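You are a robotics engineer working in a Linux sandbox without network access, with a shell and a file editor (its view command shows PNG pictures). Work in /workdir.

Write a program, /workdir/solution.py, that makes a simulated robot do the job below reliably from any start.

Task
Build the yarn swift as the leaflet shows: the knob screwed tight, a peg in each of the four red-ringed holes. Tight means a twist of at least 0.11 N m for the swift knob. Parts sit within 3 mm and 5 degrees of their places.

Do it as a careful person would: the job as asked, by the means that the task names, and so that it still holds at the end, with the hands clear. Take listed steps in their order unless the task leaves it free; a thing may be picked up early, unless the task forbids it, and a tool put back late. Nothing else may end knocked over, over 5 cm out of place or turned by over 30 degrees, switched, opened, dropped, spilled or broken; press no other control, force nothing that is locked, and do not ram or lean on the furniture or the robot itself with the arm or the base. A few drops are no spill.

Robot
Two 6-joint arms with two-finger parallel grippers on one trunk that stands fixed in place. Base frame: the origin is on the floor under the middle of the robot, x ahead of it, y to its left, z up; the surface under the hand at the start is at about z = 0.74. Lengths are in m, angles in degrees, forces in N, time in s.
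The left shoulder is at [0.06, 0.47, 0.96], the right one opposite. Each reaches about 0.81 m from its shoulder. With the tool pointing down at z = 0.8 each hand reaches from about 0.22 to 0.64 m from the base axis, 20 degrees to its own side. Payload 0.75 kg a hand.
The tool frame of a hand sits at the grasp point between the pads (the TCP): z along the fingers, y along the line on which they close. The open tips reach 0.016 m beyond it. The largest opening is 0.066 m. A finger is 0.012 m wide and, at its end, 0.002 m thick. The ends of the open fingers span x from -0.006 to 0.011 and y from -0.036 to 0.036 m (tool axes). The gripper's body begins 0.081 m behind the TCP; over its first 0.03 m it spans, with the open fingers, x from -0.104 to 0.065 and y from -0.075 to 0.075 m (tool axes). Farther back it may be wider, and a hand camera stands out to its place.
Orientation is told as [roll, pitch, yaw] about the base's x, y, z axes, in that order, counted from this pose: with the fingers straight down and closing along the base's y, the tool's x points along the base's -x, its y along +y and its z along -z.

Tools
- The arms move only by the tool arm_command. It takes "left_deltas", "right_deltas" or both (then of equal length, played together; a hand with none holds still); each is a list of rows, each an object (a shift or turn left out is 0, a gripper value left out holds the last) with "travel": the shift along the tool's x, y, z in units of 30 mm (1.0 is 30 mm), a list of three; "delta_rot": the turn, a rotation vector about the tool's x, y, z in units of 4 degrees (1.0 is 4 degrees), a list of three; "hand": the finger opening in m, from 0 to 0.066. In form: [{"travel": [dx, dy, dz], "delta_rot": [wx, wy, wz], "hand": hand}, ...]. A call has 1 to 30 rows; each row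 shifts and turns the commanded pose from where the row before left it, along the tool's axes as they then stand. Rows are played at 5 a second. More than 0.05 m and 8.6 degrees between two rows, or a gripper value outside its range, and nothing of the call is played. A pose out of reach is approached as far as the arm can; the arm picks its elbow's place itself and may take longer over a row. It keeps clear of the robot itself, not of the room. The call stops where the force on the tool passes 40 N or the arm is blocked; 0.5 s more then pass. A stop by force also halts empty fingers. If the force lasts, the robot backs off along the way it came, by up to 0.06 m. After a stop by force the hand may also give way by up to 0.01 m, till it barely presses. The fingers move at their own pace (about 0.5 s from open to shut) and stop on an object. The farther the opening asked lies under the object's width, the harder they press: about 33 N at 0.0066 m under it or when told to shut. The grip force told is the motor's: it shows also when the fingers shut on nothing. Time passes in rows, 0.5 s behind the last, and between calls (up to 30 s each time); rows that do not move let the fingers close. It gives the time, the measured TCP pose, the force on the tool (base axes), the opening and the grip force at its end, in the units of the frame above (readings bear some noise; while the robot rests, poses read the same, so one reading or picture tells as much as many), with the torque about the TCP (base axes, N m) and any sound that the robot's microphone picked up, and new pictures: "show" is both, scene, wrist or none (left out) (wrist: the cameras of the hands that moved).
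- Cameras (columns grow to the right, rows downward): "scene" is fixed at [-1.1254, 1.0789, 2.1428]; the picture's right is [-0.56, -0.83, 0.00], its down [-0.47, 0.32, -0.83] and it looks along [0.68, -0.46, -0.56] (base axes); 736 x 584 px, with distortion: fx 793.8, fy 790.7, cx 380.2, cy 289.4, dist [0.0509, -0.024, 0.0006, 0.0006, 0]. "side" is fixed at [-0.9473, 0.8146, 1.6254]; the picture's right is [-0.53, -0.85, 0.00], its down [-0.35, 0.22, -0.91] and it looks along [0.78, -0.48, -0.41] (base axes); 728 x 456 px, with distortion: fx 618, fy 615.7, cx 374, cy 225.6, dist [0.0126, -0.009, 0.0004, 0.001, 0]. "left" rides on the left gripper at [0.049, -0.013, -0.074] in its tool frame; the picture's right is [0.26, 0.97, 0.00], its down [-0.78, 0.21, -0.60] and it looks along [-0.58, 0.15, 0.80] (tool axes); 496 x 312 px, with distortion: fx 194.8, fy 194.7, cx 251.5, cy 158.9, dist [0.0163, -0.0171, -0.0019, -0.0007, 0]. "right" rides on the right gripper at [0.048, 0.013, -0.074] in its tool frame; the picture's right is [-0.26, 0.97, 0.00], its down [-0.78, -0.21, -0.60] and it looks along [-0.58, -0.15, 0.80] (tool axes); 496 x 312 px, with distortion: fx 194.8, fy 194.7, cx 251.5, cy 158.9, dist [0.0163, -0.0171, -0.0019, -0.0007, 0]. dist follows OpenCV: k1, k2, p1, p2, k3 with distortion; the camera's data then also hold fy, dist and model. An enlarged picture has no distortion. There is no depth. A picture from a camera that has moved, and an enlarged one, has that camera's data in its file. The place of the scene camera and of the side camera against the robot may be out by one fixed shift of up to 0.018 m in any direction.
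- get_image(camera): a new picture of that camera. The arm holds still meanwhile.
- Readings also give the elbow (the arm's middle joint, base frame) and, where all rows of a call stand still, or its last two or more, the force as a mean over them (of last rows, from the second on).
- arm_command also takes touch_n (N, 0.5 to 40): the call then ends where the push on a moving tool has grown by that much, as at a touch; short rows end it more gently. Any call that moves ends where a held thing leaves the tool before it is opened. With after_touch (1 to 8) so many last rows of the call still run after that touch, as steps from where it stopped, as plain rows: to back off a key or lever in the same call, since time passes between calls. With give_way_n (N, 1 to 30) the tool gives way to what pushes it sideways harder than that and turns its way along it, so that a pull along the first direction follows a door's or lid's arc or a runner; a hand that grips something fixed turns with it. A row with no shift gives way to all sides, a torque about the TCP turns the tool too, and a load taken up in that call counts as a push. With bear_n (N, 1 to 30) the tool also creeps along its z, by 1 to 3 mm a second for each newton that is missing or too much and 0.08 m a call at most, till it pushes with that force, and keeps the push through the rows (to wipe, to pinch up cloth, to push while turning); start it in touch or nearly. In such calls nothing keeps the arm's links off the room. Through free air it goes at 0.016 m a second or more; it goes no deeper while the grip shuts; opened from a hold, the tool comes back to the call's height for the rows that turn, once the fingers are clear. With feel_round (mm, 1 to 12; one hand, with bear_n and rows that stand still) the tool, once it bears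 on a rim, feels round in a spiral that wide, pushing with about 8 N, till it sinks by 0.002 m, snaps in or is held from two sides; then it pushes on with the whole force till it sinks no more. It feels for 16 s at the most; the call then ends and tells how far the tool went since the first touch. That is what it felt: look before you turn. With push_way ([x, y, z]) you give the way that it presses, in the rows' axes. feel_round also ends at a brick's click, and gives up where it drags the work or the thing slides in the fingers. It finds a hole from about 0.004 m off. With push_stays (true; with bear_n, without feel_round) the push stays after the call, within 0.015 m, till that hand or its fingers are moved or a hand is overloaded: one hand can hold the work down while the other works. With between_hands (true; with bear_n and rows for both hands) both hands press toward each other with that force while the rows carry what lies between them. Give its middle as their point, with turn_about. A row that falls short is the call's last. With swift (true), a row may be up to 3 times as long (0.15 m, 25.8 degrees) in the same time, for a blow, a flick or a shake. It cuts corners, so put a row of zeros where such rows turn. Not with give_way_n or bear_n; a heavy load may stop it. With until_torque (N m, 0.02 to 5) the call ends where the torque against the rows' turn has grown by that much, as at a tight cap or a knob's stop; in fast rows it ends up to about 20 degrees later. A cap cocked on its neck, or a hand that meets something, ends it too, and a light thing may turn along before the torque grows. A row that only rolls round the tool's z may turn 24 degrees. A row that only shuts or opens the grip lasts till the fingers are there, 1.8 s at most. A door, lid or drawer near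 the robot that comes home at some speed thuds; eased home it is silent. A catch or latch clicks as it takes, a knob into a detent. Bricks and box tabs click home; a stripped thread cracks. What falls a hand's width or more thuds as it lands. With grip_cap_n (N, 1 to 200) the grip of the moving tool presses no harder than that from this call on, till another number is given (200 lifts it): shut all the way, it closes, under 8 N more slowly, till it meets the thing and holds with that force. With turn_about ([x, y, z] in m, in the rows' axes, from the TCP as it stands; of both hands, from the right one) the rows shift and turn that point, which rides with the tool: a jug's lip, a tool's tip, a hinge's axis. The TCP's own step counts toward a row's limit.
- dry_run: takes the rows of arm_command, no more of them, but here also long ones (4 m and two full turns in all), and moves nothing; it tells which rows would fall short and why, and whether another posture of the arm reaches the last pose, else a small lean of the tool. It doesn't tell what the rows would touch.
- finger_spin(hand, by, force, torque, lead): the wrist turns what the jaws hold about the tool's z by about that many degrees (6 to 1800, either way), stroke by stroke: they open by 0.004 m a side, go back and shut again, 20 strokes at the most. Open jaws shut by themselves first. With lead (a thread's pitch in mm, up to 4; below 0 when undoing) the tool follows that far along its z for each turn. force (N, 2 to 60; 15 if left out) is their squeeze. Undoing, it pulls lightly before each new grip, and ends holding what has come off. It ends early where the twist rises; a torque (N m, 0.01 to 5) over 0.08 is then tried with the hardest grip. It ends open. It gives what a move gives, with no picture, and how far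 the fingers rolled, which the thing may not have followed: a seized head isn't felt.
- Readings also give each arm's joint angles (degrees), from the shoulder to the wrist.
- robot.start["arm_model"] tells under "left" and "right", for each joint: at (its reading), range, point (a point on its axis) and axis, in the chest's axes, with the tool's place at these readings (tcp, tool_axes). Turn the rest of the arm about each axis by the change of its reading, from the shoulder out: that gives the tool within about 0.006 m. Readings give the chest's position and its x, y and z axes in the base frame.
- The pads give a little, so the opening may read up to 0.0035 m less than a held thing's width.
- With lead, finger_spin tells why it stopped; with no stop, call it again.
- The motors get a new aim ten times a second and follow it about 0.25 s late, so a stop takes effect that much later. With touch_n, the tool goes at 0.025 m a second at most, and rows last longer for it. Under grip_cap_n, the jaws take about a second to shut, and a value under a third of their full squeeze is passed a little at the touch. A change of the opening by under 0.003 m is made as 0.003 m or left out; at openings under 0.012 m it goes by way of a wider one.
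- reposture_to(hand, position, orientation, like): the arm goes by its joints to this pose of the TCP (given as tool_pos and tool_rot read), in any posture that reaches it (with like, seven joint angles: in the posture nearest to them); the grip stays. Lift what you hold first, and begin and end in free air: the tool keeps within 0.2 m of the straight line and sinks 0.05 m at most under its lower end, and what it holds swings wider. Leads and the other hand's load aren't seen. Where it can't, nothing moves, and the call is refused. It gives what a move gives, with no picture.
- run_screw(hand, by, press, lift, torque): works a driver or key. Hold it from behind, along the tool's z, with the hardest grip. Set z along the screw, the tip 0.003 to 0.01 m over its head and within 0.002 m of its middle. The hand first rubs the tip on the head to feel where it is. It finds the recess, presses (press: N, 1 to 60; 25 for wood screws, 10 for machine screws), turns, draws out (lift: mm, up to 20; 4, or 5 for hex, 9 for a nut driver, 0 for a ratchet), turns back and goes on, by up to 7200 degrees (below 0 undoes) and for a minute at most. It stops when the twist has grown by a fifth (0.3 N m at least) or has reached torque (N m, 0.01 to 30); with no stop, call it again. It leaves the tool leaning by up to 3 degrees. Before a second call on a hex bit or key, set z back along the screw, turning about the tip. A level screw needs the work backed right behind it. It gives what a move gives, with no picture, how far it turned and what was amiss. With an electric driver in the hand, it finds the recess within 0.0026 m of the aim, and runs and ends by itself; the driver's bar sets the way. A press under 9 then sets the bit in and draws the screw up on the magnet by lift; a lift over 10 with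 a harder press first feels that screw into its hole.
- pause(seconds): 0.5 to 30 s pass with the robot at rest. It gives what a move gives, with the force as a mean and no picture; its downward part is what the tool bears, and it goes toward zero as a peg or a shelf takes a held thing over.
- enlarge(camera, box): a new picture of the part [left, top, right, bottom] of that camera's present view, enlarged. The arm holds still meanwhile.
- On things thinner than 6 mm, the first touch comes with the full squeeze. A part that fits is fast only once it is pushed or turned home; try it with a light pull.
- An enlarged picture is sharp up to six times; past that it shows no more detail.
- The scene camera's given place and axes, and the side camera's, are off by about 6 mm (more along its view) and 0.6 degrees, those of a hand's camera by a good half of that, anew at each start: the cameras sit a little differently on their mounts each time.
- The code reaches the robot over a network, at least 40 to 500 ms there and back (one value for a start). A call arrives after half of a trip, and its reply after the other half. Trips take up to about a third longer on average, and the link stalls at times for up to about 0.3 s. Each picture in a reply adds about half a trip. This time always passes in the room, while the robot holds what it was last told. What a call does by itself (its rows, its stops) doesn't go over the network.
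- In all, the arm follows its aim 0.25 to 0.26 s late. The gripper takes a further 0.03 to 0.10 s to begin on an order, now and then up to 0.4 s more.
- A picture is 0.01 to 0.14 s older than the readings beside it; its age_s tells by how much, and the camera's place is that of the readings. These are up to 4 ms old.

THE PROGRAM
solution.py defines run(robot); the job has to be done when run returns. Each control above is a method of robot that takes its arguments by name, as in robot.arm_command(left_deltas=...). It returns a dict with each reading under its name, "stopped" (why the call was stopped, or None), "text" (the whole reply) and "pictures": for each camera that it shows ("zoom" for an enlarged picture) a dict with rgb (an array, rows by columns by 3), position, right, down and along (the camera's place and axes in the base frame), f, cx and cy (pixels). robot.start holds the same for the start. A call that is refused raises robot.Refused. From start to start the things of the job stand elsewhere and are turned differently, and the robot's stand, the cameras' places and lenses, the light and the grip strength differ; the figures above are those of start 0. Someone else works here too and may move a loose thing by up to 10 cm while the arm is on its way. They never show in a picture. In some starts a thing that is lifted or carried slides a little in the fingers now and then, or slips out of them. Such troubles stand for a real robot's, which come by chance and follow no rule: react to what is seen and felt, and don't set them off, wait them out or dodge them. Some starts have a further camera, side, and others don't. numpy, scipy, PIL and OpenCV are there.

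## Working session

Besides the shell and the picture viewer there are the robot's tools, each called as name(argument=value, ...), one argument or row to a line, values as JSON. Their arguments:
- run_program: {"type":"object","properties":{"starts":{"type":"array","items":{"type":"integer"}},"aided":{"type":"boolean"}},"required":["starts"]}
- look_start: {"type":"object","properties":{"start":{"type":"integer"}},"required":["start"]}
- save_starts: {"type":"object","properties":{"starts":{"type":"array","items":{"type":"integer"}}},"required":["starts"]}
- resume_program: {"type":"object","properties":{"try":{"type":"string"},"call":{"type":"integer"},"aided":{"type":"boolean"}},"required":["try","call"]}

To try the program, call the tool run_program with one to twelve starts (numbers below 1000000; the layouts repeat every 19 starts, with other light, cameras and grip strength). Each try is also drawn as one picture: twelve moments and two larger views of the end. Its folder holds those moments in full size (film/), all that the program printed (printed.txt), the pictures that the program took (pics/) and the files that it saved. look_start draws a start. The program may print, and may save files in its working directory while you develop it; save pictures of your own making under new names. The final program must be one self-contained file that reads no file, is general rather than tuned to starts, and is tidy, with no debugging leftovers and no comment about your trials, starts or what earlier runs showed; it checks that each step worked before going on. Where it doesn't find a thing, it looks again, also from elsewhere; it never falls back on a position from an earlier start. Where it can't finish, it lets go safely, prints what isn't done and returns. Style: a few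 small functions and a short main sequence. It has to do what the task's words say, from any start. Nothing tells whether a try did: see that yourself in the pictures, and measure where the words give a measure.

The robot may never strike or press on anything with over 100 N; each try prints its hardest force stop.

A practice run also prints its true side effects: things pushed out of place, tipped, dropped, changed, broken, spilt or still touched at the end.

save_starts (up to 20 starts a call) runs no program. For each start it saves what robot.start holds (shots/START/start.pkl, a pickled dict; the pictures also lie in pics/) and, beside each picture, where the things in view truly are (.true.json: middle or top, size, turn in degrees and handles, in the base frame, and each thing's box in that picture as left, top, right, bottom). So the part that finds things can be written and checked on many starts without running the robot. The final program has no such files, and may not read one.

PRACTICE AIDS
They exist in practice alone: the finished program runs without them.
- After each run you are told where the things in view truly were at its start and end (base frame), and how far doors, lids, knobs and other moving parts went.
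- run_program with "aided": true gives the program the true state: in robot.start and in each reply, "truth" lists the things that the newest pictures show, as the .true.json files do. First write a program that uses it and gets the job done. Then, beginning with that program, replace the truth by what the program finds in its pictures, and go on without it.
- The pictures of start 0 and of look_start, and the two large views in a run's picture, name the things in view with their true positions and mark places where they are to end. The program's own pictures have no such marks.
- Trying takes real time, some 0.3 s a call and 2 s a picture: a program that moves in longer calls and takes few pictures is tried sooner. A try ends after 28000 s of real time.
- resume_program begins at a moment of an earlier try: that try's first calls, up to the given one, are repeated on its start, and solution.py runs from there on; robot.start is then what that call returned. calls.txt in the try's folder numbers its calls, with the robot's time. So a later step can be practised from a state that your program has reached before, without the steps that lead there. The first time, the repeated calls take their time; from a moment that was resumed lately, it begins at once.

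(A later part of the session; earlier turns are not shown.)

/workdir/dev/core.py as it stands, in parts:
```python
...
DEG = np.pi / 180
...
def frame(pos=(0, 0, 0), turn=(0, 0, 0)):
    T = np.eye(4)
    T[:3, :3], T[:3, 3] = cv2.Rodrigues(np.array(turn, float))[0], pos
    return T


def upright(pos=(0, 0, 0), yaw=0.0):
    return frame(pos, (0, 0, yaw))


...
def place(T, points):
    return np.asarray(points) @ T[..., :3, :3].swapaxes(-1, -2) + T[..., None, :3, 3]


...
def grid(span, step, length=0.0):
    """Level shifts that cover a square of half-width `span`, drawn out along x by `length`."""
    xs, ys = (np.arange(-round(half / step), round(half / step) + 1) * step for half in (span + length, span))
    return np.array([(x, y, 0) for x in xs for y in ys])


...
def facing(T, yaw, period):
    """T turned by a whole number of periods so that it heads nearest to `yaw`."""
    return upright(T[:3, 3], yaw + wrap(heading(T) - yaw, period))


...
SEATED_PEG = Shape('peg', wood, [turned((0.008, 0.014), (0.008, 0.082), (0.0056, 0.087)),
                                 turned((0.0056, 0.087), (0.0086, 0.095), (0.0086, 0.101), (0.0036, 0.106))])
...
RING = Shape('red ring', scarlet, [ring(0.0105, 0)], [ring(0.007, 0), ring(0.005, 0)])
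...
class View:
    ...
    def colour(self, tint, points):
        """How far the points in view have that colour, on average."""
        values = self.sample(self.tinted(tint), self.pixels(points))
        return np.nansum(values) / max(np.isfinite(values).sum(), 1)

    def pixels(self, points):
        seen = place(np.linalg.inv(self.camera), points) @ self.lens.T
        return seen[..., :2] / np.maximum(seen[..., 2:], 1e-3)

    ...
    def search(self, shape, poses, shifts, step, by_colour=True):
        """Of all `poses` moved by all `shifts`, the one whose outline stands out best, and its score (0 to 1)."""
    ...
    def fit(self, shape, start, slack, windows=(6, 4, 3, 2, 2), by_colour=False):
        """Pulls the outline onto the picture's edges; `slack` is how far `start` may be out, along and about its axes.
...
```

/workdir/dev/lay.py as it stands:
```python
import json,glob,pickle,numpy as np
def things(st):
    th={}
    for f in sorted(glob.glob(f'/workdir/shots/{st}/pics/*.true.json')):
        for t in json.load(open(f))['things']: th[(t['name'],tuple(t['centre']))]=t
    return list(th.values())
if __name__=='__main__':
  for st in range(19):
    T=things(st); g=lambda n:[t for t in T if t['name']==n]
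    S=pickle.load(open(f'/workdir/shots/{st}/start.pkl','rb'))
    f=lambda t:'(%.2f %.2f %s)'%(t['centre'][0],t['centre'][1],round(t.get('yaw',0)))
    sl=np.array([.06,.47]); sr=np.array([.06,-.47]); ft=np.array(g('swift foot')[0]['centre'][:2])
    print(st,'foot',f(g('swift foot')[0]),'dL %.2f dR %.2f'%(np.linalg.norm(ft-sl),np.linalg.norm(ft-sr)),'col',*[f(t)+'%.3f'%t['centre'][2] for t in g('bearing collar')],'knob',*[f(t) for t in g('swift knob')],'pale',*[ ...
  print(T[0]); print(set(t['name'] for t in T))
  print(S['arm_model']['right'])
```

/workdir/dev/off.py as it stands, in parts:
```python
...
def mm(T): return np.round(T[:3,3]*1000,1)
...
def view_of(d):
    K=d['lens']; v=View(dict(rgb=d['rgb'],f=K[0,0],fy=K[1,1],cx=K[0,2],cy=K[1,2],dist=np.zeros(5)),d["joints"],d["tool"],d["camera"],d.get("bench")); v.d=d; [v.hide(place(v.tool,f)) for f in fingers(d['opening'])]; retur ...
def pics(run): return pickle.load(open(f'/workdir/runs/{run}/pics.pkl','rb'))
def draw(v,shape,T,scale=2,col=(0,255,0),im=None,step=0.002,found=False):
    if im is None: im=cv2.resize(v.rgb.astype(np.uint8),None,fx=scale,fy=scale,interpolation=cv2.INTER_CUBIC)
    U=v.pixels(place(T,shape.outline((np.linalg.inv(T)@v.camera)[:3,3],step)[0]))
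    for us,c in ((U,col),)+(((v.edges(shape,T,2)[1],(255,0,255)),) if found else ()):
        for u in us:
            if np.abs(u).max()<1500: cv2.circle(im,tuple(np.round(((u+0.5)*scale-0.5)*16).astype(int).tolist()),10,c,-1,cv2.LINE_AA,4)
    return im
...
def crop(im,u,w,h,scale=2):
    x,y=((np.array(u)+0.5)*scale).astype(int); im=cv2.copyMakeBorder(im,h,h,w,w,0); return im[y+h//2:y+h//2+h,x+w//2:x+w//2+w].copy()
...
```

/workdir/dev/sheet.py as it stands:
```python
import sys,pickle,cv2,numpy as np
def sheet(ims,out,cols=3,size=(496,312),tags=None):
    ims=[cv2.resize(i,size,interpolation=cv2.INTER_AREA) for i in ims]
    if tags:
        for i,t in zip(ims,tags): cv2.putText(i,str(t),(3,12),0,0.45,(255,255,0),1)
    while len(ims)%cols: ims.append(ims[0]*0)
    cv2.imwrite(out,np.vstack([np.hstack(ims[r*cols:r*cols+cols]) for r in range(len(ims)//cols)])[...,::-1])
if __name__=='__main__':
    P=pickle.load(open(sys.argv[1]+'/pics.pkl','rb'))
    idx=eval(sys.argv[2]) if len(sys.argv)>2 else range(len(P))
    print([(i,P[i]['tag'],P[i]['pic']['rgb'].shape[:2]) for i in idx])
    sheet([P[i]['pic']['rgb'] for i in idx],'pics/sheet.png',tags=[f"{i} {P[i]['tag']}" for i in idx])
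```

```bash
cd /workdir; R=$(ls runs | tail -1); grep -vE "^(   )" runs/$R/log.txt | sed 's/  */ /g' | cut -c1-120; cat > dev/t35.py <<'E'
exec(open('/workdir/dev/off.py').read())
ims=[];tags=[]
for run in sys.argv[1:]:
  for i,d in enumerate(pics(run)):
    if d.get('lying',[0])[0]!='red ring' or d['tag']!='check': continue
    v=view_of(d); T=d['lying'][1]; t0=__import__('time').time()
    G=[t for t in grid(0.36,0.04) if np.linalg.norm(t)<0.37]
    S=np.array([v.search(SEATED_PEG,[T@frame(turn=t)@frame((0,0,-0.014))],grid(0.0015,0.0015),0.0015,by_colour=False)[0] for t in G]); n=np.linalg.norm(G,axis=1)
    B=T@frame(turn=G[S.argmax()])@frame((0,0,-0.014))
    sh=v.fit(SEATED_PEG,T@frame((0,0,-0.014)),(0.001,0.001,0.002,0.02,0.02,0.001),(4,3,2,2))[1]
    print(run,i,mm(T),'best',B[:2,2],'up %.2f askew %.2f'%(S[n<0.13].max(),S[n>0.2].max()),'share %.2f'%sh, 'black %.2f'%v.colour(black,place(T,grid(0.003,0.001))),'%.1fs'%(__import__('time').time()-t0))
    im=draw(v,SEATED_PEG,B,3,step=0.005); ims.append(crop(im,v.pixels(place(T,[0,0,0.05]))[0],330,360,3)); tags.append(i)
sheet(ims[-8:],'/workdir/pics/sheet.png',cols=4,size=(330,360),tags=tags[-8:])
E
python3 dev/t35.py $R
```

```text
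lying swift 0.55 [419.6 -29.3 781.9] yaw 87.4 tilt [0.1 0.2]
foot at 0.63 0.61 [419.6 -29. 740. ] yaw 178.6 tilt [0. 0.] [0. 0.3 0. ]
ring 0.34 [569.5 -39.1 797.9] yaw 177.4 tilt [0. 0.]
[501.8 -79.5 959.8] yaw 40.5 tilt [-17.8 -15.2]
ring 0.35 [569.5 -40.1 797.9] yaw 177.4 tilt [0. 0.]
[486.6 -92.2 929.5] yaw 40.3 tilt [-23.5 -19.9]
ring 0.55 [426.4 119.6 797.9] yaw -92.6 tilt [0. 0.]
[371.3 58.2 956.2] yaw 58.2 tilt [-12.4 -19.8]
ring 0.61 [426.4 119.6 797.9] yaw -92.6 tilt [0. 0.]
[363. 42.6 927. ] yaw 58.4 tilt [-16. -26.]
ring 0.35 [269.8 -18.4 797.9] yaw -2.6 tilt [0. 0.]
[226.1 -87.8 955.7] yaw 64.7 tilt [-10. -21.]
ring 0.34 [269.8 -18.4 797.9] yaw -2.6 tilt [0. 0.]
[ 217.1 -108. 941.3] yaw 64.7 tilt [-13.5 -28.5]
ring 0.51 [ 410.8 -181.1 797.9] yaw 87.4 tilt [0. 0.]
[ 340.3 -222.2 959.1] yaw 39.8 tilt [-18.1 -15. ]
ring 0.58 [ 410.8 -181.1 797.9] yaw 87.4 tilt [0. 0.]
[ 328.5 -234.6 942.7] yaw 39.4 tilt [-24.3 -20. ]
END 31
042_start77 1 [569.5 -39.1 797.9] best [ 0.04 -0.  ] up 0.68 askew 0.67 share 0.59 black 0.66 2.3s
042_start77 2 [569.5 -40.1 797.9] best [0.04 0.04] up 0.75 askew 0.73 share 0.65 black 0.90 1.2s
042_start77 3 [426.4 119.6 797.9] best [-0.24 -0.11] up 0.82 askew 0.86 share 0.21 black 1.67 1.3s
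042_start77 4 [426.4 119.6 797.9] best [0.01 0.2 ] up 0.82 askew 0.84 share 0.32 black 1.76 1.1s
042_start77 5 [269.8 -18.4 797.9] best [0.   0.04] up 0.75 askew 0.69 share 0.74 black 1.02 1.2s
042_start77 6 [269.8 -18.4 797.9] best [0.   0.04] up 0.74 askew 0.69 share 0.58 black 1.34 1.2s
042_start77 7 [ 410.8 -181.1  797.9] best [0. 0.] up 0.81 askew 0.80 share 0.79 black 1.03 1.2s
042_start77 8 [ 410.8 -181.1  797.9] best [0. 0.] up 0.81 askew 0.78 share 0.84 black 1.32 1.3s
```

View /workdir/pics/sheet.png

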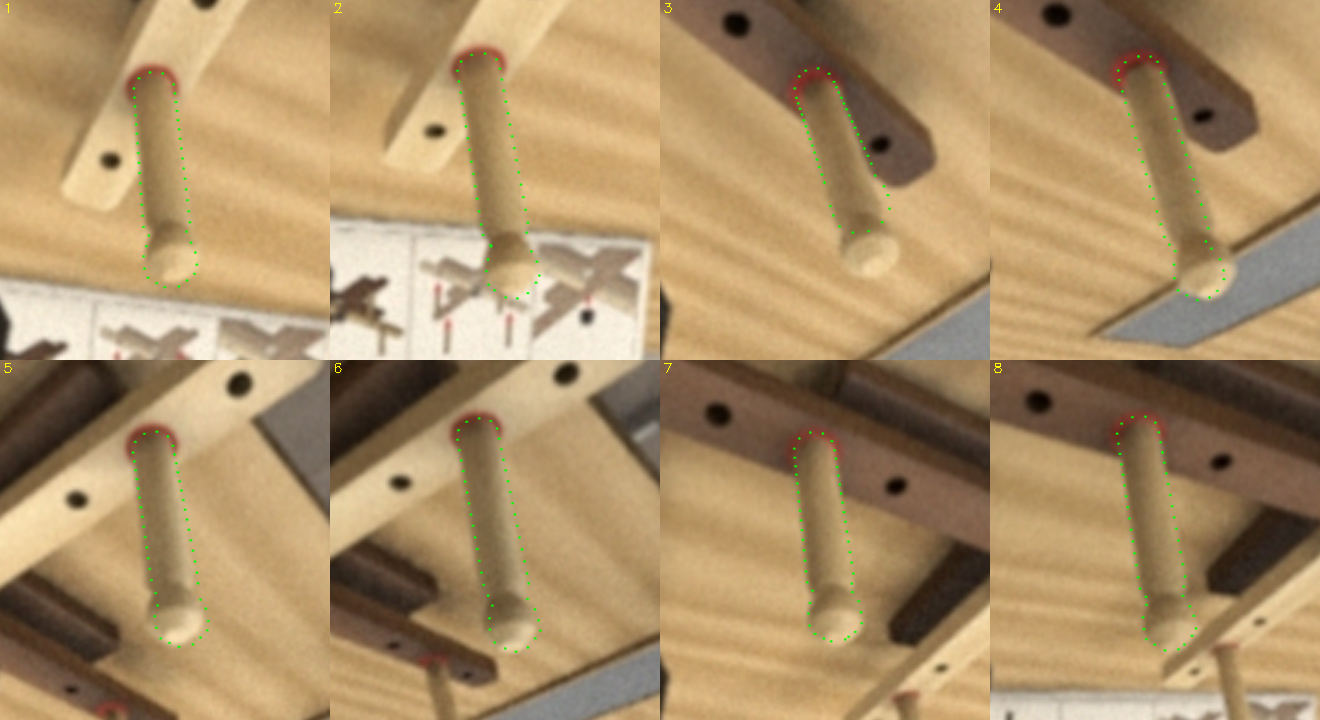

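```bash
cd /workdir; cat > dev/t36.py <<'E'
exec(open('/workdir/dev/off.py').read())
def meas(v,T):
    T=T@frame((0,0,-0.014))
    U,a=v.fit(SEATED_PEG,T,(0.001,0.001,0.002,0.02,0.02,0.001),(4,3,2,2))
    F,b=v.fit(SEATED_PEG,T,(0.001,0.001,0.004,0.15,0.15,0.001),(8,6,4,3,2,2))
    return round(float(a),2),round(float(b),2),round(float(np.linalg.norm(F[:2,2])),2),round(float(1000*(F-T)[2,3]),1)
for run in ('042_start77','041_start77'):
    print(run,[(i,)+meas(view_of(d),d['lying'][1]) for i,d in enumerate(pics(run)) if d.get('lying',[0])[0]=='red ring'])
rows=[]
for run in sorted(r.split('/')[-1] for k in ('025','034','023') for r in glob.glob(f'/workdir/runs/{k}_*')):
    P=pics(run)
    for i,d in enumerate(P):
        if d['tag'] in('peg 3','peg 4') and P[i+1 if i+1<len(P) else i].get('lying',[0])[0]=='peg tray' and d.get('lying',[0])[0]=='foot':
            v=view_of(d); foot=d['lying'][1]; hole=facing(foot,100*DEG,90*DEG)@upright((0.15,0,0.058))
            sc,T=v.search(RING,[hole],grid(0.025,0.001),0.0012)
            if sc>0.15 and v.colour(black,place(T,grid(0.003,0.001)))<2: rows.append(meas(v,T)+(run,i))
A=np.array([r[:4] for r in rows]); print(len(A)); print(np.percentile(A,[0,2,10,50,90,98,100],axis=0).T); print(sorted(rows)[:8])
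E
python3 dev/t36.py
```

```text
042_start77 [(1, 0.59, 0.62, 0.06, -3.6), (2, 0.65, 0.64, 0.09, -3.1), (3, 0.21, 0.28, 0.1, -1.2), (4, 0.32, 0.31, 0.23, 8.7), (5, 0.74, 0.62, 0.03, -0.6), (6, 0.58, 0.54, 0.07, -1.9), (7, 0.79, 0.8, 0.02, 2.6), (8, 0.84, 0.84, 0.02, 2.0)]
041_start77 [(2, 0.9, 0.9, 0.01, 2.0), (5, 0.63, 0.61, 0.05, -2.6), (7, 0.57, 0.56, 0.08, -3.5), (11, 0.59, 0.62, 0.06, -3.0), (12, 0.65, 0.56, 0.08, -5.1), (14, 0.71, 0.65, 0.07, -3.7), (16, 0.57, 0.54, 0.06, -3.2), (18, 0.62, 0.54, 0.08, -5.0), (22, 0.63, 0.63, 0.08, -4.3), (23, 0.59, 0.51, 0.08, -5.1), (25, 0.73, 0.54, 0.07, -4.2), (28, 0.67, 0.58, 0.08, -4.2), (30, 0.54, 0.49, 0.07, -3.4), (34, 0.6, 0.55, 0.04, -1.0)]
49
[[ 0.    0.07  0.22  0.72  0.81  0.84  0.84]
 [ 0.33  0.35  0.51  0.74  0.83  0.86  0.87]
 [ 0.01  0.01  0.02  0.05  0.14  0.33  0.34]
 [-8.3  -6.96 -5.14 -1.8   2.04  3.63  4.3 ]]
[(0.0, 0.57, 0.14, -1.2, '034_start80', 81), (0.07, 0.33, 0.27, 1.1, '034_start84', 74), (0.09, 0.61, 0.34, 4.3, '023_start58', 67), (0.09, 0.81, 0.33, -8.3, '034_start79', 91), (0.1, 0.45, 0.19, -1.3, '025_start66', 75), (0.25, 0.35, 0.15, 1.4, '034_start83', 77), (0.28, 0.49, 0.08, -1.1, '023_start58', 75), (0.46, 0.61, 0.03, -4.5, '025_start65', 75)]
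```

```bash
cd /workdir; cat > dev/t37.py <<'E'
exec(open('/workdir/dev/off.py').read())
ims=[];tags=[]
for run,i in (('034_start80', 81),('034_start84', 74),('023_start58', 67),('034_start79', 91),('025_start66', 75),('034_start83', 77),('023_start58', 75),('025_start65', 75)):
    d=pics(run)[i]; v=view_of(d); foot=d['lying'][1]; hole=facing(foot,100*DEG,90*DEG)@upright((0.15,0,0.058))
    sc,T=v.search(RING,[hole],grid(0.025,0.001),0.0012)
    im=draw(v,SEATED_PEG,T@frame((0,0,-0.014)),4,step=0.005); ims.append(crop(im,v.pixels(place(T,[0,0,0.05]))[0],300,300,4)); tags.append(f'{run} {sc:.2f}')
sheet(ims,'/workdir/pics/sheet.png',cols=4,size=(300,300),tags=tags)
E
python3 dev/t37.py
```

```text
(no output)
```

View /workdir/pics/sheet.png

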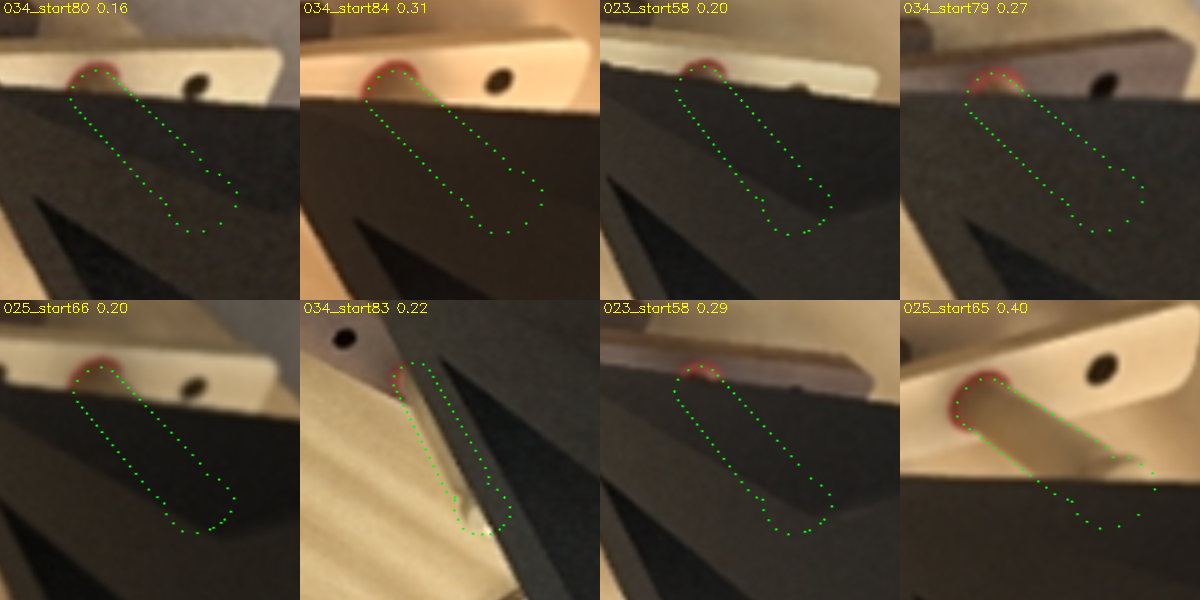

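```bash
cd /workdir && cat dev/core.py
```

```text
"""Builds the yarn swift: collar, pale arm, dark arm, knob, four pegs."""
from contextlib import suppress
from itertools import product

import cv2
import numpy as np
from scipy.optimize import least_squares
from scipy.spatial.transform import Rotation

BENCH = 0.74
DEG = np.pi / 180
OPEN = 0.066
REACH = 0.578           # shoulder to wrist, a little short of a straight arm
HAND = 0.2              # wrist to grasp point
JOINTS = [0, 1, 3, 4, 5, 6]
WIGGLE = np.sin(np.outer(np.arange(1, 25) * np.pi / 12, (2, 3, 0)))


class Trouble(Exception):
    """A step could not be done."""


# ---------------------------------------------------------------- geometry

def frame(pos=(0, 0, 0), turn=(0, 0, 0)):
    T = np.eye(4)
    T[:3, :3], T[:3, 3] = cv2.Rodrigues(np.array(turn, float))[0], pos
    return T


def upright(pos=(0, 0, 0), yaw=0.0):
    return frame(pos, (0, 0, yaw))


def pointing(pos, yaw, lean=0.0):
    """Tool pose with the fingers down, leaning towards the direction `yaw`."""
    return upright(pos, yaw) @ frame(turn=(0, -lean, 0)) @ np.diag([-1., 1, -1, 1])


def between(A, B):
    """Shift and rotation vector that take pose A to pose B, in A's axes."""
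    D = np.linalg.inv(A) @ B
    sine = (D[[2, 0, 1], [1, 2, 0]] - D[[1, 2, 0], [2, 0, 1]]) / 2
    angle = np.arctan2(np.linalg.norm(sine), (np.trace(D) - 2) / 2)
    return np.r_[D[:3, 3], sine / np.sinc(angle / np.pi)]


def place(T, points):
    return np.asarray(points) @ T[..., :3, :3].swapaxes(-1, -2) + T[..., None, :3, 3]


def unit(v):
    return v / (np.linalg.norm(v, axis=-1, keepdims=True) + 1e-12)


def heading(T):
    return np.arctan2(-T[0, 1], T[1, 1])


def wrap(angle, period=2 * np.pi):
    return (angle + period / 2) % period - period / 2


def grid(span, step, length=0.0):
    """Level shifts that cover a square of half-width `span`, drawn out along x by `length`."""
    xs, ys = (np.arange(-round(half / step), round(half / step) + 1) * step for half in (span + length, span))
    return np.array([(x, y, 0) for x in xs for y in ys])


def raised(T, height):
    return frame((0, 0, height)) @ T


def turns(T, degrees):
    return [T @ upright(yaw=angle * DEG) for angle in degrees]


def facing(T, yaw, period):
    """T turned by a whole number of periods so that it heads nearest to `yaw`."""
    return upright(T[:3, 3], yaw + wrap(heading(T) - yaw, period))


# ------------------------------------------------------------------ vision

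def ring(radius, z, x=0.0, count=48):
    a = np.arange(count) * 2 * np.pi / count
    return np.c_[x + radius * np.cos(a), radius * np.sin(a), np.full(count, z)]


def block(low, high, radius=0.0):
    """Corner points of a box with rounded edges."""
    low, high = np.array(low), np.array(high)
    signs, ball = np.array(list(product((-1, 1), repeat=3))), unit(np.array(list(product(range(3), repeat=3))[1:]))
    return np.unique((signs[:, None] * ((high - low) / 2 + radius * (ball - 1))).reshape(-1, 3), axis=0) + (low + high) / 2


def ramp(value, zero, one):
    return np.clip((value - zero) / (one - zero), 0, 1)


class Shape:
    """A part as the camera sees it: its colour, convex solids, and the rims of holes and such."""

    def __init__(self, name, tint, solids, marks=(), width=0.0, sway=0):
        self.name, self.tint, self.solids, self.marks = name, tint, solids, list(marks)
        self.width, self.sway = width, sway     # between the fingers; degrees that it may tip there

    def outline(self, eye, step, marks=True):
        """Points on the edges seen from `eye`, and the way into the material at each."""
        loops = []
        for solid in self.solids:
            ahead = unit(np.clip(eye, solid.min(axis=0), solid.max(axis=0)) - eye)
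            right = unit(np.cross(ahead, (0.3, 0.9, 0.01)))
            seen = (solid - eye) @ np.array([right, np.cross(right, ahead), ahead]).T
            loops.append(solid[cv2.convexHull(np.float32(seen[:, :2] / seen[:, 2:]), returnPoints=False)[:, 0]])
        cones = [unit(np.cross(eye - loop, np.roll(loop, -1, 0) - loop)) for loop in loops]
        points, ways = [], []
        for k, loop in enumerate(loops + marks * self.marks):
            sides = np.roll(loop, -1, 0) - loop
            ends = np.r_[0, np.cumsum(np.linalg.norm(sides, axis=1))]
            at = np.arange(step / 2, ends[-1], step)
            i = np.searchsorted(ends, at) - 1
            on = loop[i] + unit(sides[i]) * (at - ends[i])[:, None]
            bare = np.ones(len(on), bool)
            for cone in cones[:k] + cones[k + 1:] if k < len(cones) else []:
                bare &= ((on - eye) @ cone.T).min(axis=1) < 0
            points.append(on[bare])
            ways.append(unit(np.cross(eye - on, sides[i]))[bare])
        return np.vstack(points), np.vstack(ways)


def brown(light, red, blue):
    return ramp(red, 0.0, 0.08) * ramp(light, -0.1, -0.35) * ramp(light, -1.9, -1.5)


def blond(light, red, blue):
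    return ramp(blue, 0.27, 0.19) * ramp(red, 0.02, -0.04) * ramp(light, -0.15, 0.1)


def grey(light, red, blue):
    return ramp(blue, 0.14, 0.26) * ramp(red, 0.0, -0.1)


def white(light, red, blue):
    return ramp(light, -0.15, 0.1) * ramp(blue, 0.05, 0.17)


def wood(light, red, blue):
    return 1 - grey(light, red, blue)


def black(light, red, blue):
    return -2 * light


def coal(light, red, blue):
    return ramp(red, 0.05, -0.05) * ramp(light, -0.1, -0.4)


def scarlet(light, red, blue):
    return ramp(red, 0.15, 0.45)


def turned(*profile):
    return np.vstack([ring(radius, z) for radius, z in profile])


def crossed(parts):
    return parts + [place(upright(yaw=90 * DEG), part) for part in parts]


HOLES = [ring(radius, 0.016, side * x) for side in (-1, 1)
         for radius, x in ((0.005, 0.11), (0.005, 0.15), (0.0105, 0.15), (0.005, 0.19))]
NOTCH = np.array([(0.0144, -0.014, 0.008), (0.0144, 0.014, 0.008), (0.0144, 0.014, 0.016), (0.0144, -0.014, 0.016)])
FOOT = Shape('foot', brown, crossed([block((-0.14, -0.02, 0), (0.14, 0.02, 0.022), 0.0045)]))
COLLAR = Shape('collar', white, [turned((0.018, 0), (0.018, 0.02))], [ring(0.018, 0.02), ring(0.0049, 0.02)], 0.036)
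PALE = Shape('pale arm', blond, [block((x0, -0.014, 0), (x1, 0.014, z), 0.001) for x0, x1, z in (
    (-0.22, -0.0144, 0.016), (-0.02, 0.02, 0.008), (0.0144, 0.22, 0.016))], HOLES + [ring(0.0049, 0.008), NOTCH], 0.028, 12)
DARK = Shape('dark arm', brown, [block((-0.22, -0.014, 0), (0.22, 0.014, 0.016), 0.001)], HOLES + [ring(0.0049, 0.016)], 0.028, 12)
SWIFT = Shape('swift', None, crossed(DARK.solids), crossed(HOLES))
KNOB = Shape('knob', black, [turned((0.0154, 0), (0.0154, 0.02), (0.0137, 0.022))], [], 0.032)
SEATED_PEG = Shape('peg', wood, [turned((0.008, 0.014), (0.008, 0.082), (0.0056, 0.087)),
                                 turned((0.0056, 0.087), (0.0086, 0.095), (0.0086, 0.101), (0.0036, 0.106))])
PEG = Shape('peg', None, SEATED_PEG.solids + [turned((0.0038, 0), (0.0049, 0.0012), (0.0049, 0.014))], [], 0.016)
RING = Shape('red ring', scarlet, [ring(0.0105, 0)], [ring(0.007, 0), ring(0.005, 0)])
TRAY = Shape('peg tray', grey, [block((-0.124, -0.079, 0.006), (0.124, 0.079, 0.009))])


def fingers(opening):
    """Two convex solids that enclose the fingers, in the tool's frame."""
    finger = np.array([(-0.003, 0, 0.018), (0.008, 0, 0.018), (0.008, 0.002, 0.018), (0.016, 0.05, -0.042),
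                       (0.021, 0.008, -0.06), (-0.03, 0.008, -0.06), (-0.03, 0.09, -0.06)])
    return [(finger + (0, opening / 2, 0)) * (1, side, 1) for side in (-1, 1)]


def camera_pose(picture):
    T = frame(picture['position'])
    T[:3, :3] = np.array([picture['right'], picture['down'], picture['along']]).T
    return T


class View:
    """An undistorted hand-camera picture, with the camera's and the tool's pose and the bench's colour."""

    def __init__(self, picture, joints, tool, camera, bench):
        self.joints, self.tool, self.camera, self.bench = joints, tool, camera, bench
        self.lens = np.array([[picture['f'], 0, picture['cx']],
                              [0, picture.get('fy', picture['f']), picture['cy']], [0, 0, 1]])
        self.rgb = cv2.undistort(picture['rgb'], self.lens, np.array(picture.get('dist', np.zeros(5))))
        self.free = np.ones(self.rgb.shape[:2], np.uint8)

    def tinted(self, tint):
        """How far each pixel has a certain colour, judged against the bench."""
        r, g, b = np.moveaxis(np.log((cv2.GaussianBlur(self.rgb, (0, 0), 0.8) + 2.0) / self.bench), 2, 0)
        return tint(g, r - g, b - g)

    def colour(self, tint, points):
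        """How far the points in view have that colour, on average."""
        values = self.sample(self.tinted(tint), self.pixels(points))
        return np.nansum(values) / max(np.isfinite(values).sum(), 1)

    def pixels(self, points):
        seen = place(np.linalg.inv(self.camera), points) @ self.lens.T
        return seen[..., :2] / np.maximum(seen[..., 2:], 1e-3)

    def hide(self, points):
        """Leaves out the part of the picture that a convex solid covers."""
        depth = place(np.linalg.inv(self.camera), points)[:, 2:] - 0.005
        ahead = depth[:, 0] > 0
        if ahead.any():
            share = depth[ahead, None] / (depth[ahead, None] - depth[~ahead])
            cuts = points[ahead, None] * (1 - share) + points[~ahead] * share
            seen = self.pixels(np.vstack([points[ahead], *cuts]))
            cv2.fillConvexPoly(self.free, cv2.convexHull(seen.astype(np.int32)), 0)

    def hide_part(self, shape, T, margin):
        for solid in shape.solids:
            self.hide(place(T, solid + margin * np.sign(solid - solid.mean(axis=0))))

    def sample(self, image, pixels):
        """The image at these pixels; nan where it is hidden or outside."""
        image = np.where(self.free[..., None], np.atleast_3d(image), np.nan).astype(np.float32)
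        u = pixels.reshape(len(pixels), -1, 2).astype(np.float32)
        return cv2.remap(image, u, None, cv2.INTER_LINEAR, borderValue=[np.nan] * 4).reshape(*pixels.shape[:-1], -1)

    def eye(self, T):
        return (np.linalg.inv(T) @ self.camera)[:3, 3]

    def search(self, shape, poses, shifts, step, by_colour=True):
        """Of all `poses` moved by all `shifts`, the one whose outline stands out best, and its score (0 to 1)."""
        image, best = self.tinted(shape.tint) if by_colour else np.log(self.rgb + 10.0), (-1.0, None)
        for T in poses:
            points, ways = shape.outline(self.eye(T), 2 * step, not by_colour)
            inner, outer = (self.sample(image, self.pixels(place(T, points + side * step * ways) + shifts[:, None]))
                            for side in (1, -1))
            contrast = 2 * (inner - outer)[..., 0] if by_colour else 4 * np.linalg.norm(inner - outer, axis=2)
            scores = np.nan_to_num(np.tanh(contrast)).mean(axis=1)
            if scores.max() > best[0]:
                best = (scores.max(), frame(shifts[scores.argmax()]) @ T)
        return best

    def edges(self, shape, T, window, tint=None):
        """Outline points that have an edge within `window` pixels: point, edge pixel, edge normal."""
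        eye = self.eye(T)
        points, ways = shape.outline(eye, 1.5 * np.linalg.norm(eye) / self.lens[0, 0], tint is None)
        at = self.pixels(place(T, points))
        along = unit(self.pixels(place(T, points + 1e-4 * np.cross(ways, eye - points))) - at)
        normal = along[:, ::-1] * (1, -1)
        normal *= np.sign(((self.pixels(place(T, points + 1e-4 * ways)) - at) * normal).sum(1))[:, None]
        steps = np.arange(-window - 3, window + 3.1, 0.5)
        grid = at[:, None, None] + steps[:, None, None] * normal[:, None, None] + [[-1], [0], [1]] * along[:, None, None]
        colour = np.log(self.sample(self.rgb, grid).mean(axis=2) + 10)
        slope = np.nan_to_num(np.linalg.norm(colour[:, 4:-8] - colour[:, 8:-4], axis=2))
        before, here, after = slope[:, :-2], slope[:, 1:-1], slope[:, 2:]
        strength = here * (here >= before) * (here > after) * (before * after > 0)
        if tint is not None:
            inside = self.sample(tint, grid).mean(axis=(2, 3))
            strength *= (inside[:, 13:-1] * (1 - inside[:, 1:-13]) > 0.3)
        found = (strength.max(axis=1) > 0.06) & np.isfinite(colour[:, len(steps) // 2, 0])
        pick = np.arange(len(at)), (strength * np.exp(-(steps[7:-7] / window) ** 2)).argmax(axis=1)
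        offset = steps[7:][pick[1]] + 0.25 * (before - after)[pick] / np.minimum((before - 2 * here + after)[pick], -1e-6)
        return points[found], (at + offset[:, None] * normal)[found], normal[found]

    def fit(self, shape, start, slack, windows=(6, 4, 3, 2, 2), by_colour=False):
        """Pulls the outline onto the picture's edges; `slack` is how far `start` may be out, along and about its axes.

        Returns the pose and the share of the outline in view that lies on an edge."""
        x, slack, tint = np.zeros(6), np.array(slack, float), self.tinted(shape.tint) if by_colour else None

        def misses(x):
            return ((self.pixels(place(start @ frame(x[:3], x[3:]), points)) - pixels) * normal).sum(axis=1)

        for window in windows:
            points, pixels, normal = self.edges(shape, start @ frame(x[:3], x[3:]), window, tint)
            for _ in range(4):
                miss = misses(x)
                slopes = np.array([misses(x + 1e-6 * e) - miss for e in np.eye(6)]) / 1e-6
                weighted = slopes / (1 + (4 * miss / window) ** 2)
                x -= np.linalg.solve(weighted @ slopes.T + np.diag(slack ** -2), weighted @ miss + x / slack ** 2)
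        T = start @ frame(x[:3], x[3:])
        outline = shape.outline(self.eye(T), 1.5 * np.linalg.norm(self.eye(T)) / self.lens[0, 0], not by_colour)[0]
        in_view = np.isfinite(self.sample(self.free, self.pixels(place(T, outline)))).sum()
        return T, (np.abs(misses(x)) < 0.6).sum() / max(in_view, len(outline) / 8)


# -------------------------------------------------------------------- arms

class Arm:
    """One arm. Poses are true ones: the readings corrected by the calibrated joint offsets."""

    def __init__(self, robot, side):
        self.robot, self.side, self.sign = robot, side, 1 if side == 'right' else -1
        model, chest = robot.start['arm_model'][side], np.array(robot.start['chest position'])
        self.zero = np.radians(model['at'])[JOINTS]
        self.points, self.axes = np.array(model['point'])[JOINTS] + chest, unit(np.array(model['axis'])[JOINTS])
        self.home = frame(model['tcp'] + chest, cv2.Rodrigues(np.array(model['tool_axes']).T)[0][:, 0])
        self.shoulder = self.points[1]
        self.offsets, self.sightings = np.zeros(6), []
        self.reply, self.aim, self.bench, self.parked = robot.start, None, None, False
        self.foot = None                                # where this arm last saw the foot
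        self.load = self.held = self.origin = None      # the part in the hand, its pose there, where it came from
        self.told_mount = np.linalg.inv(self.reading()) @ camera_pose(robot.start['pictures'][side])
        self.mount = self.told_mount

    def forward(self, q):
        """Tool pose at the joint angles q, and its derivative in the tool's axes."""
        T, axes, points = np.eye(4), [], []
        for axis, point, angle in zip(self.axes, self.points, q - self.zero):
            axes.append(T[:3, :3] @ axis)
            points.append(T[:3, :3] @ point + T[:3, 3])
            T = T @ frame(point, axis * angle) @ frame(-point)
        T = T @ self.home
        return T, np.c_[np.cross(axes, T[:3, 3] - points) @ T[:3, :3], axes @ T[:3, :3]].T

    def inverse(self, T):
        bearing = self.bearing(T[:3, 3] - HAND * T[:3, 2])
        q = np.array([self.sign * bearing, 0.5, 1.3, 0, 1.3, wrap(self.sign * (bearing - heading(T)))])
        for _ in range(30):
            here, slopes = self.forward(q)
            miss = between(here, T)
            if np.abs(miss).max() < 1e-7:
                return q
            q = q + np.clip(np.linalg.solve(slopes, miss), -0.4, 0.4)
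        raise Trouble(f'the {self.side} arm cannot reach {np.round(T[:3, 3], 2)}')

    def bearing(self, point):
        return np.arctan2(point[1] - self.shoulder[1], point[0] - self.shoulder[0])

    def wrist(self, T):
        """From the shoulder to the wrist, with the tool at T."""
        return T[:3, 3] - HAND * T[:3, 2] - self.shoulder

    def reaches(self, T):
        return np.linalg.norm(self.wrist(T)) < REACH

    def leaning(self, point, lean, shift=np.eye(4)):
        """The tool pose `shift` from `point`, leaning away from the shoulder by `lean` or as much more as it must."""
        poses = [pointing(point, self.bearing(point), lean + extra * DEG) @ shift for extra in range(0, 50, 3)]
        return next((T for T in poses if self.reaches(T)), poses[-1])

    def reading(self):
        roll, pitch, yaw = np.radians(self.reply[self.side + '_tool_rot'])
        return (upright(self.reply[self.side + '_tool_pos'], yaw) @ frame(turn=(0, pitch, 0))
                @ frame(turn=(roll, 0, 0)) @ pointing((0, 0, 0), 0))

    def pose(self):
        return self.forward(self.inverse(self.reading()) + self.offsets)[0]

    def commanded(self):
        return self.forward(self.aim + self.offsets)[0]

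    def push(self):
        return self.reply[self.side + '_force'][2]

    def twist(self):
        return self.reply[self.side + '_wrist_torque'][2]

    def opening(self):
        return self.reply[self.side + '_opening']

    def call(self, control, **arguments):
        """Uses one of the robot's controls and tells why it stopped, if it did."""
        try:
            self.reply, self.parked = getattr(self.robot, control)(**arguments), False
        except self.robot.Refused as refusal:
            raise Trouble(f'the {self.side} arm refused: {refusal}')
        if self.reply['stopped']:
            self.aim = self.inverse(self.reading())
        return self.reply['stopped']

    def reposture(self, q):
        """Goes to the joint angles q, which also sets the commanded pose anew."""
        T, like = self.forward(q)[0], np.zeros(7)
        like[JOINTS] = np.degrees(q)
        angles = Rotation.from_matrix((T @ pointing((0, 0, 0), 0))[:3, :3]).as_euler('xyz', degrees=True)
        if self.call('reposture_to', hand=self.side, position=T[:3, 3].tolist(),
                     orientation=angles.tolist(), like=like.tolist()):
            raise Trouble(f'the {self.side} arm {self.reply["stopped"]}')
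        self.aim = q

    def park(self):
        """Goes straight up and then off to the side."""
        if not self.parked:
            if self.aim is not None:
                self.go(self.within_reach(raised(self.commanded(), max(0.99 - self.commanded()[2, 3], 0))), hand=OPEN)
            self.reposture(self.inverse(pointing((0.3, -0.55 * self.sign, 1.02), 0)))
            self.parked = True

    def play(self, path, hand=None):
        """Commands the joint angles in `path`, one row each, and lets the arm come to rest."""
        poses = [self.forward(q)[0] for q in [self.aim, *path]]
        steps = [between(a, b) for a, b in zip(poses, poses[1:])] + [np.zeros(6)] * 2
        rows = [{'travel': (s[:3] / 0.03).tolist(), 'delta_rot': (s[3:] / (4 * DEG)).tolist()} for s in steps]
        if hand is not None:
            rows[0]['hand'] = hand
        for i in range(0, len(rows), 30):
            if self.call('arm_command', **{self.side + '_deltas': rows[i:i + 30]}):
                raise Trouble(f'the {self.side} arm {self.reply["stopped"]}')
        self.aim = [self.aim, *path][-1]

    def roll(self, angle, pace=23, **limits):
        """Turns the last joint to `angle`, `pace` degrees a row, and tells whether something stopped it."""
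        by = (angle - self.aim[5]) / DEG
        count = int(abs(by) / pace) + 1
        self.aim = np.r_[self.aim[:5], angle]
        rows = [{'delta_rot': [0, 0, by / count / 4]}] * count + [{}]
        return self.call('arm_command', **{self.side + '_deltas': rows}, **limits)

    def go(self, *goals, step=0.025, hand=None):
        """Moves through the goals on straight lines, `step` metres a row."""
        path = [self.aim]
        for goal in goals:
            q0, q1 = path[-1], self.inverse(goal) - self.offsets
            p0, p1 = self.forward(q0)[0][:3, 3], self.forward(q1)[0][:3, 3]
            turn = np.abs(q1 - q0)[[0, 3, 4, 5]].sum()
            count = int(max(np.linalg.norm(p1 - p0), 0.2 * turn) / step) + 1
            for share in np.arange(1, count + 1) / count:
                T = self.forward(q0 + share * (q1 - q0))[0]
                T[:3, 3] = p0 + share * (p1 - p0)
                path.append(self.inverse(T))
        self.play(path[1:], hand)

    def within_reach(self, T):
        """T, drawn level towards the shoulder as far as need be."""
        wrist = self.wrist(T)
        excess = np.linalg.norm(wrist[:2]) - np.sqrt(REACH ** 2 - wrist[2] ** 2)
        return frame(-max(excess, 0) * unit(wrist * (1, 1, 0))) @ T

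    def travel(self, *goals, height=0.94, hand=None):
        """Goes to the last goal by way of the others, crossing at `height` or above."""
        high = [raised(T, max(height - T[2, 3], 0)) for T in (self.commanded(), *goals)]
        self.go(*map(self.within_reach, high), goals[-1], hand=hand)

    def rise(self, height):
        """Lifts straight up, having first taken up the joints' friction, which grows with the reach."""
        T = self.reading()
        reach = np.linalg.norm(self.wrist(T)[:2])
        self.play([self.inverse(T) + np.radians([0, -4.3 * reach, -0.72, 0, 0.12, 0])])
        self.go(self.within_reach(raised(self.commanded(), height)), step=0.006)

    def lower(self, goal, held=np.eye(4), mouth=0.0, care=0.0005, wiggles=0, push=3.0, home=0.003):
        """Sinks the hand's load onto `goal`, steering by the readings, and returns the height that is left.

        It is lined up to within `care` before it passes the height `mouth`. Where it bears
        `push` newtons while still more than `home` too high, it is wiggled, ever wider."""
        aim, free, patience = between(goal, self.commanded() @ held), [2.0], 14
        widths = [0.003 + 0.0006 * k for k in range(wiggles)]
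        for _ in range(80):
            off, figure = between(goal, self.pose() @ held), np.zeros((1, 3))
            gap, miss = off[2] - mouth, np.linalg.norm(off[:2])
            blocked = gap < 0.016 and self.push() > max(np.median(free), 2) + push
            if off[2] < (home if blocked else 0.0005) or self.push() > 16 or blocked and not widths:
                break
            if blocked:
                aim[:2] -= 0.7 * off[:2]
                figure = widths.pop(0) * WIGGLE
            elif gap > 0 and len(widths) == wiggles:
                free.append(self.push())
                aim -= off * (0.7, 0.7, 0, 0.4, 0.4, 0.5)
                if miss > care + 0.1 * max(gap - 0.003, 0) and patience:
                    patience -= 1
                    aim[:2] -= 0.0003 * unit(off[:2])
                else:
                    aim[2] -= np.clip(gap / 4, 0.002, 0.012)
            else:
                aim[2] -= 0.002
            self.play([self.inverse(goal @ frame(aim[:3] + shift, aim[3:]) @ np.linalg.inv(held)) - self.offsets
                       for shift in figure])
        return off[2]

    def look(self):
        picture = self.robot.get_image(camera=self.side)['pictures'][self.side]
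        q = self.inverse(camera_pose(picture) @ np.linalg.inv(self.told_mount))
        tool = self.forward(q + self.offsets)[0]
        view = View(picture, q, tool, tool @ self.mount, self.bench)
        for finger in fingers(self.opening()):
            view.hide(place(tool, finger))
        if self.bench is None:
            colours = view.sample(view.rgb, view.pixels(grid(0.2, 0.01) + (0.44, 0, BENCH)))
            self.bench = view.bench = np.nanmedian(colours, axis=0)
        return view

    def look_at(self, point, distance, swing=0.0, lean=0.0):
        """Brings `point` into the free upper part of the picture, and looks."""
        sight = distance * unit(np.array([-0.3, -0.1 * self.sign, 0.95])) + self.mount[:3, 3]
        T = self.leaning(point, lean, upright(yaw=swing) @ frame(-sight))
        self.travel(T, height=T[2, 3], hand=OPEN)
        return self.look()

    def calibrate(self):
        """Finds the joint offsets and the camera's mount that explain all sightings of the foot."""
        def unpack(x):
            return x[:6], self.told_mount @ frame(x[6:9], x[9:12]), upright((x[12], x[13], BENCH), x[14])

        def misses(x):
            offsets, mount, foot = unpack(x)
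            each = [between(foot, self.forward(q + offsets)[0] @ mount @ seen) for q, seen in self.sightings]
            return np.r_[(np.array(each) / [5e-4, 5e-4, 1e-3, 0.008, 0.008, 0.004]).ravel(),
                         x[:12] / ([0.04] * 3 + [0.07] * 3 + [0.005] * 3 + [0.008] * 3),
                         between(told, self.forward(first + offsets)[0])[:3] / 0.005]

        first, seen = self.sightings[0]
        told = self.forward(first)[0]
        foot = told @ self.told_mount @ seen
        solved = least_squares(misses, np.r_[np.zeros(12), foot[:2, 3], heading(foot)], loss='soft_l1', x_scale=0.01)
        if solved.cost > 50:
            raise Trouble('the sightings of the foot do not agree')
        self.offsets, self.mount, self.foot = unpack(solved.x)
```

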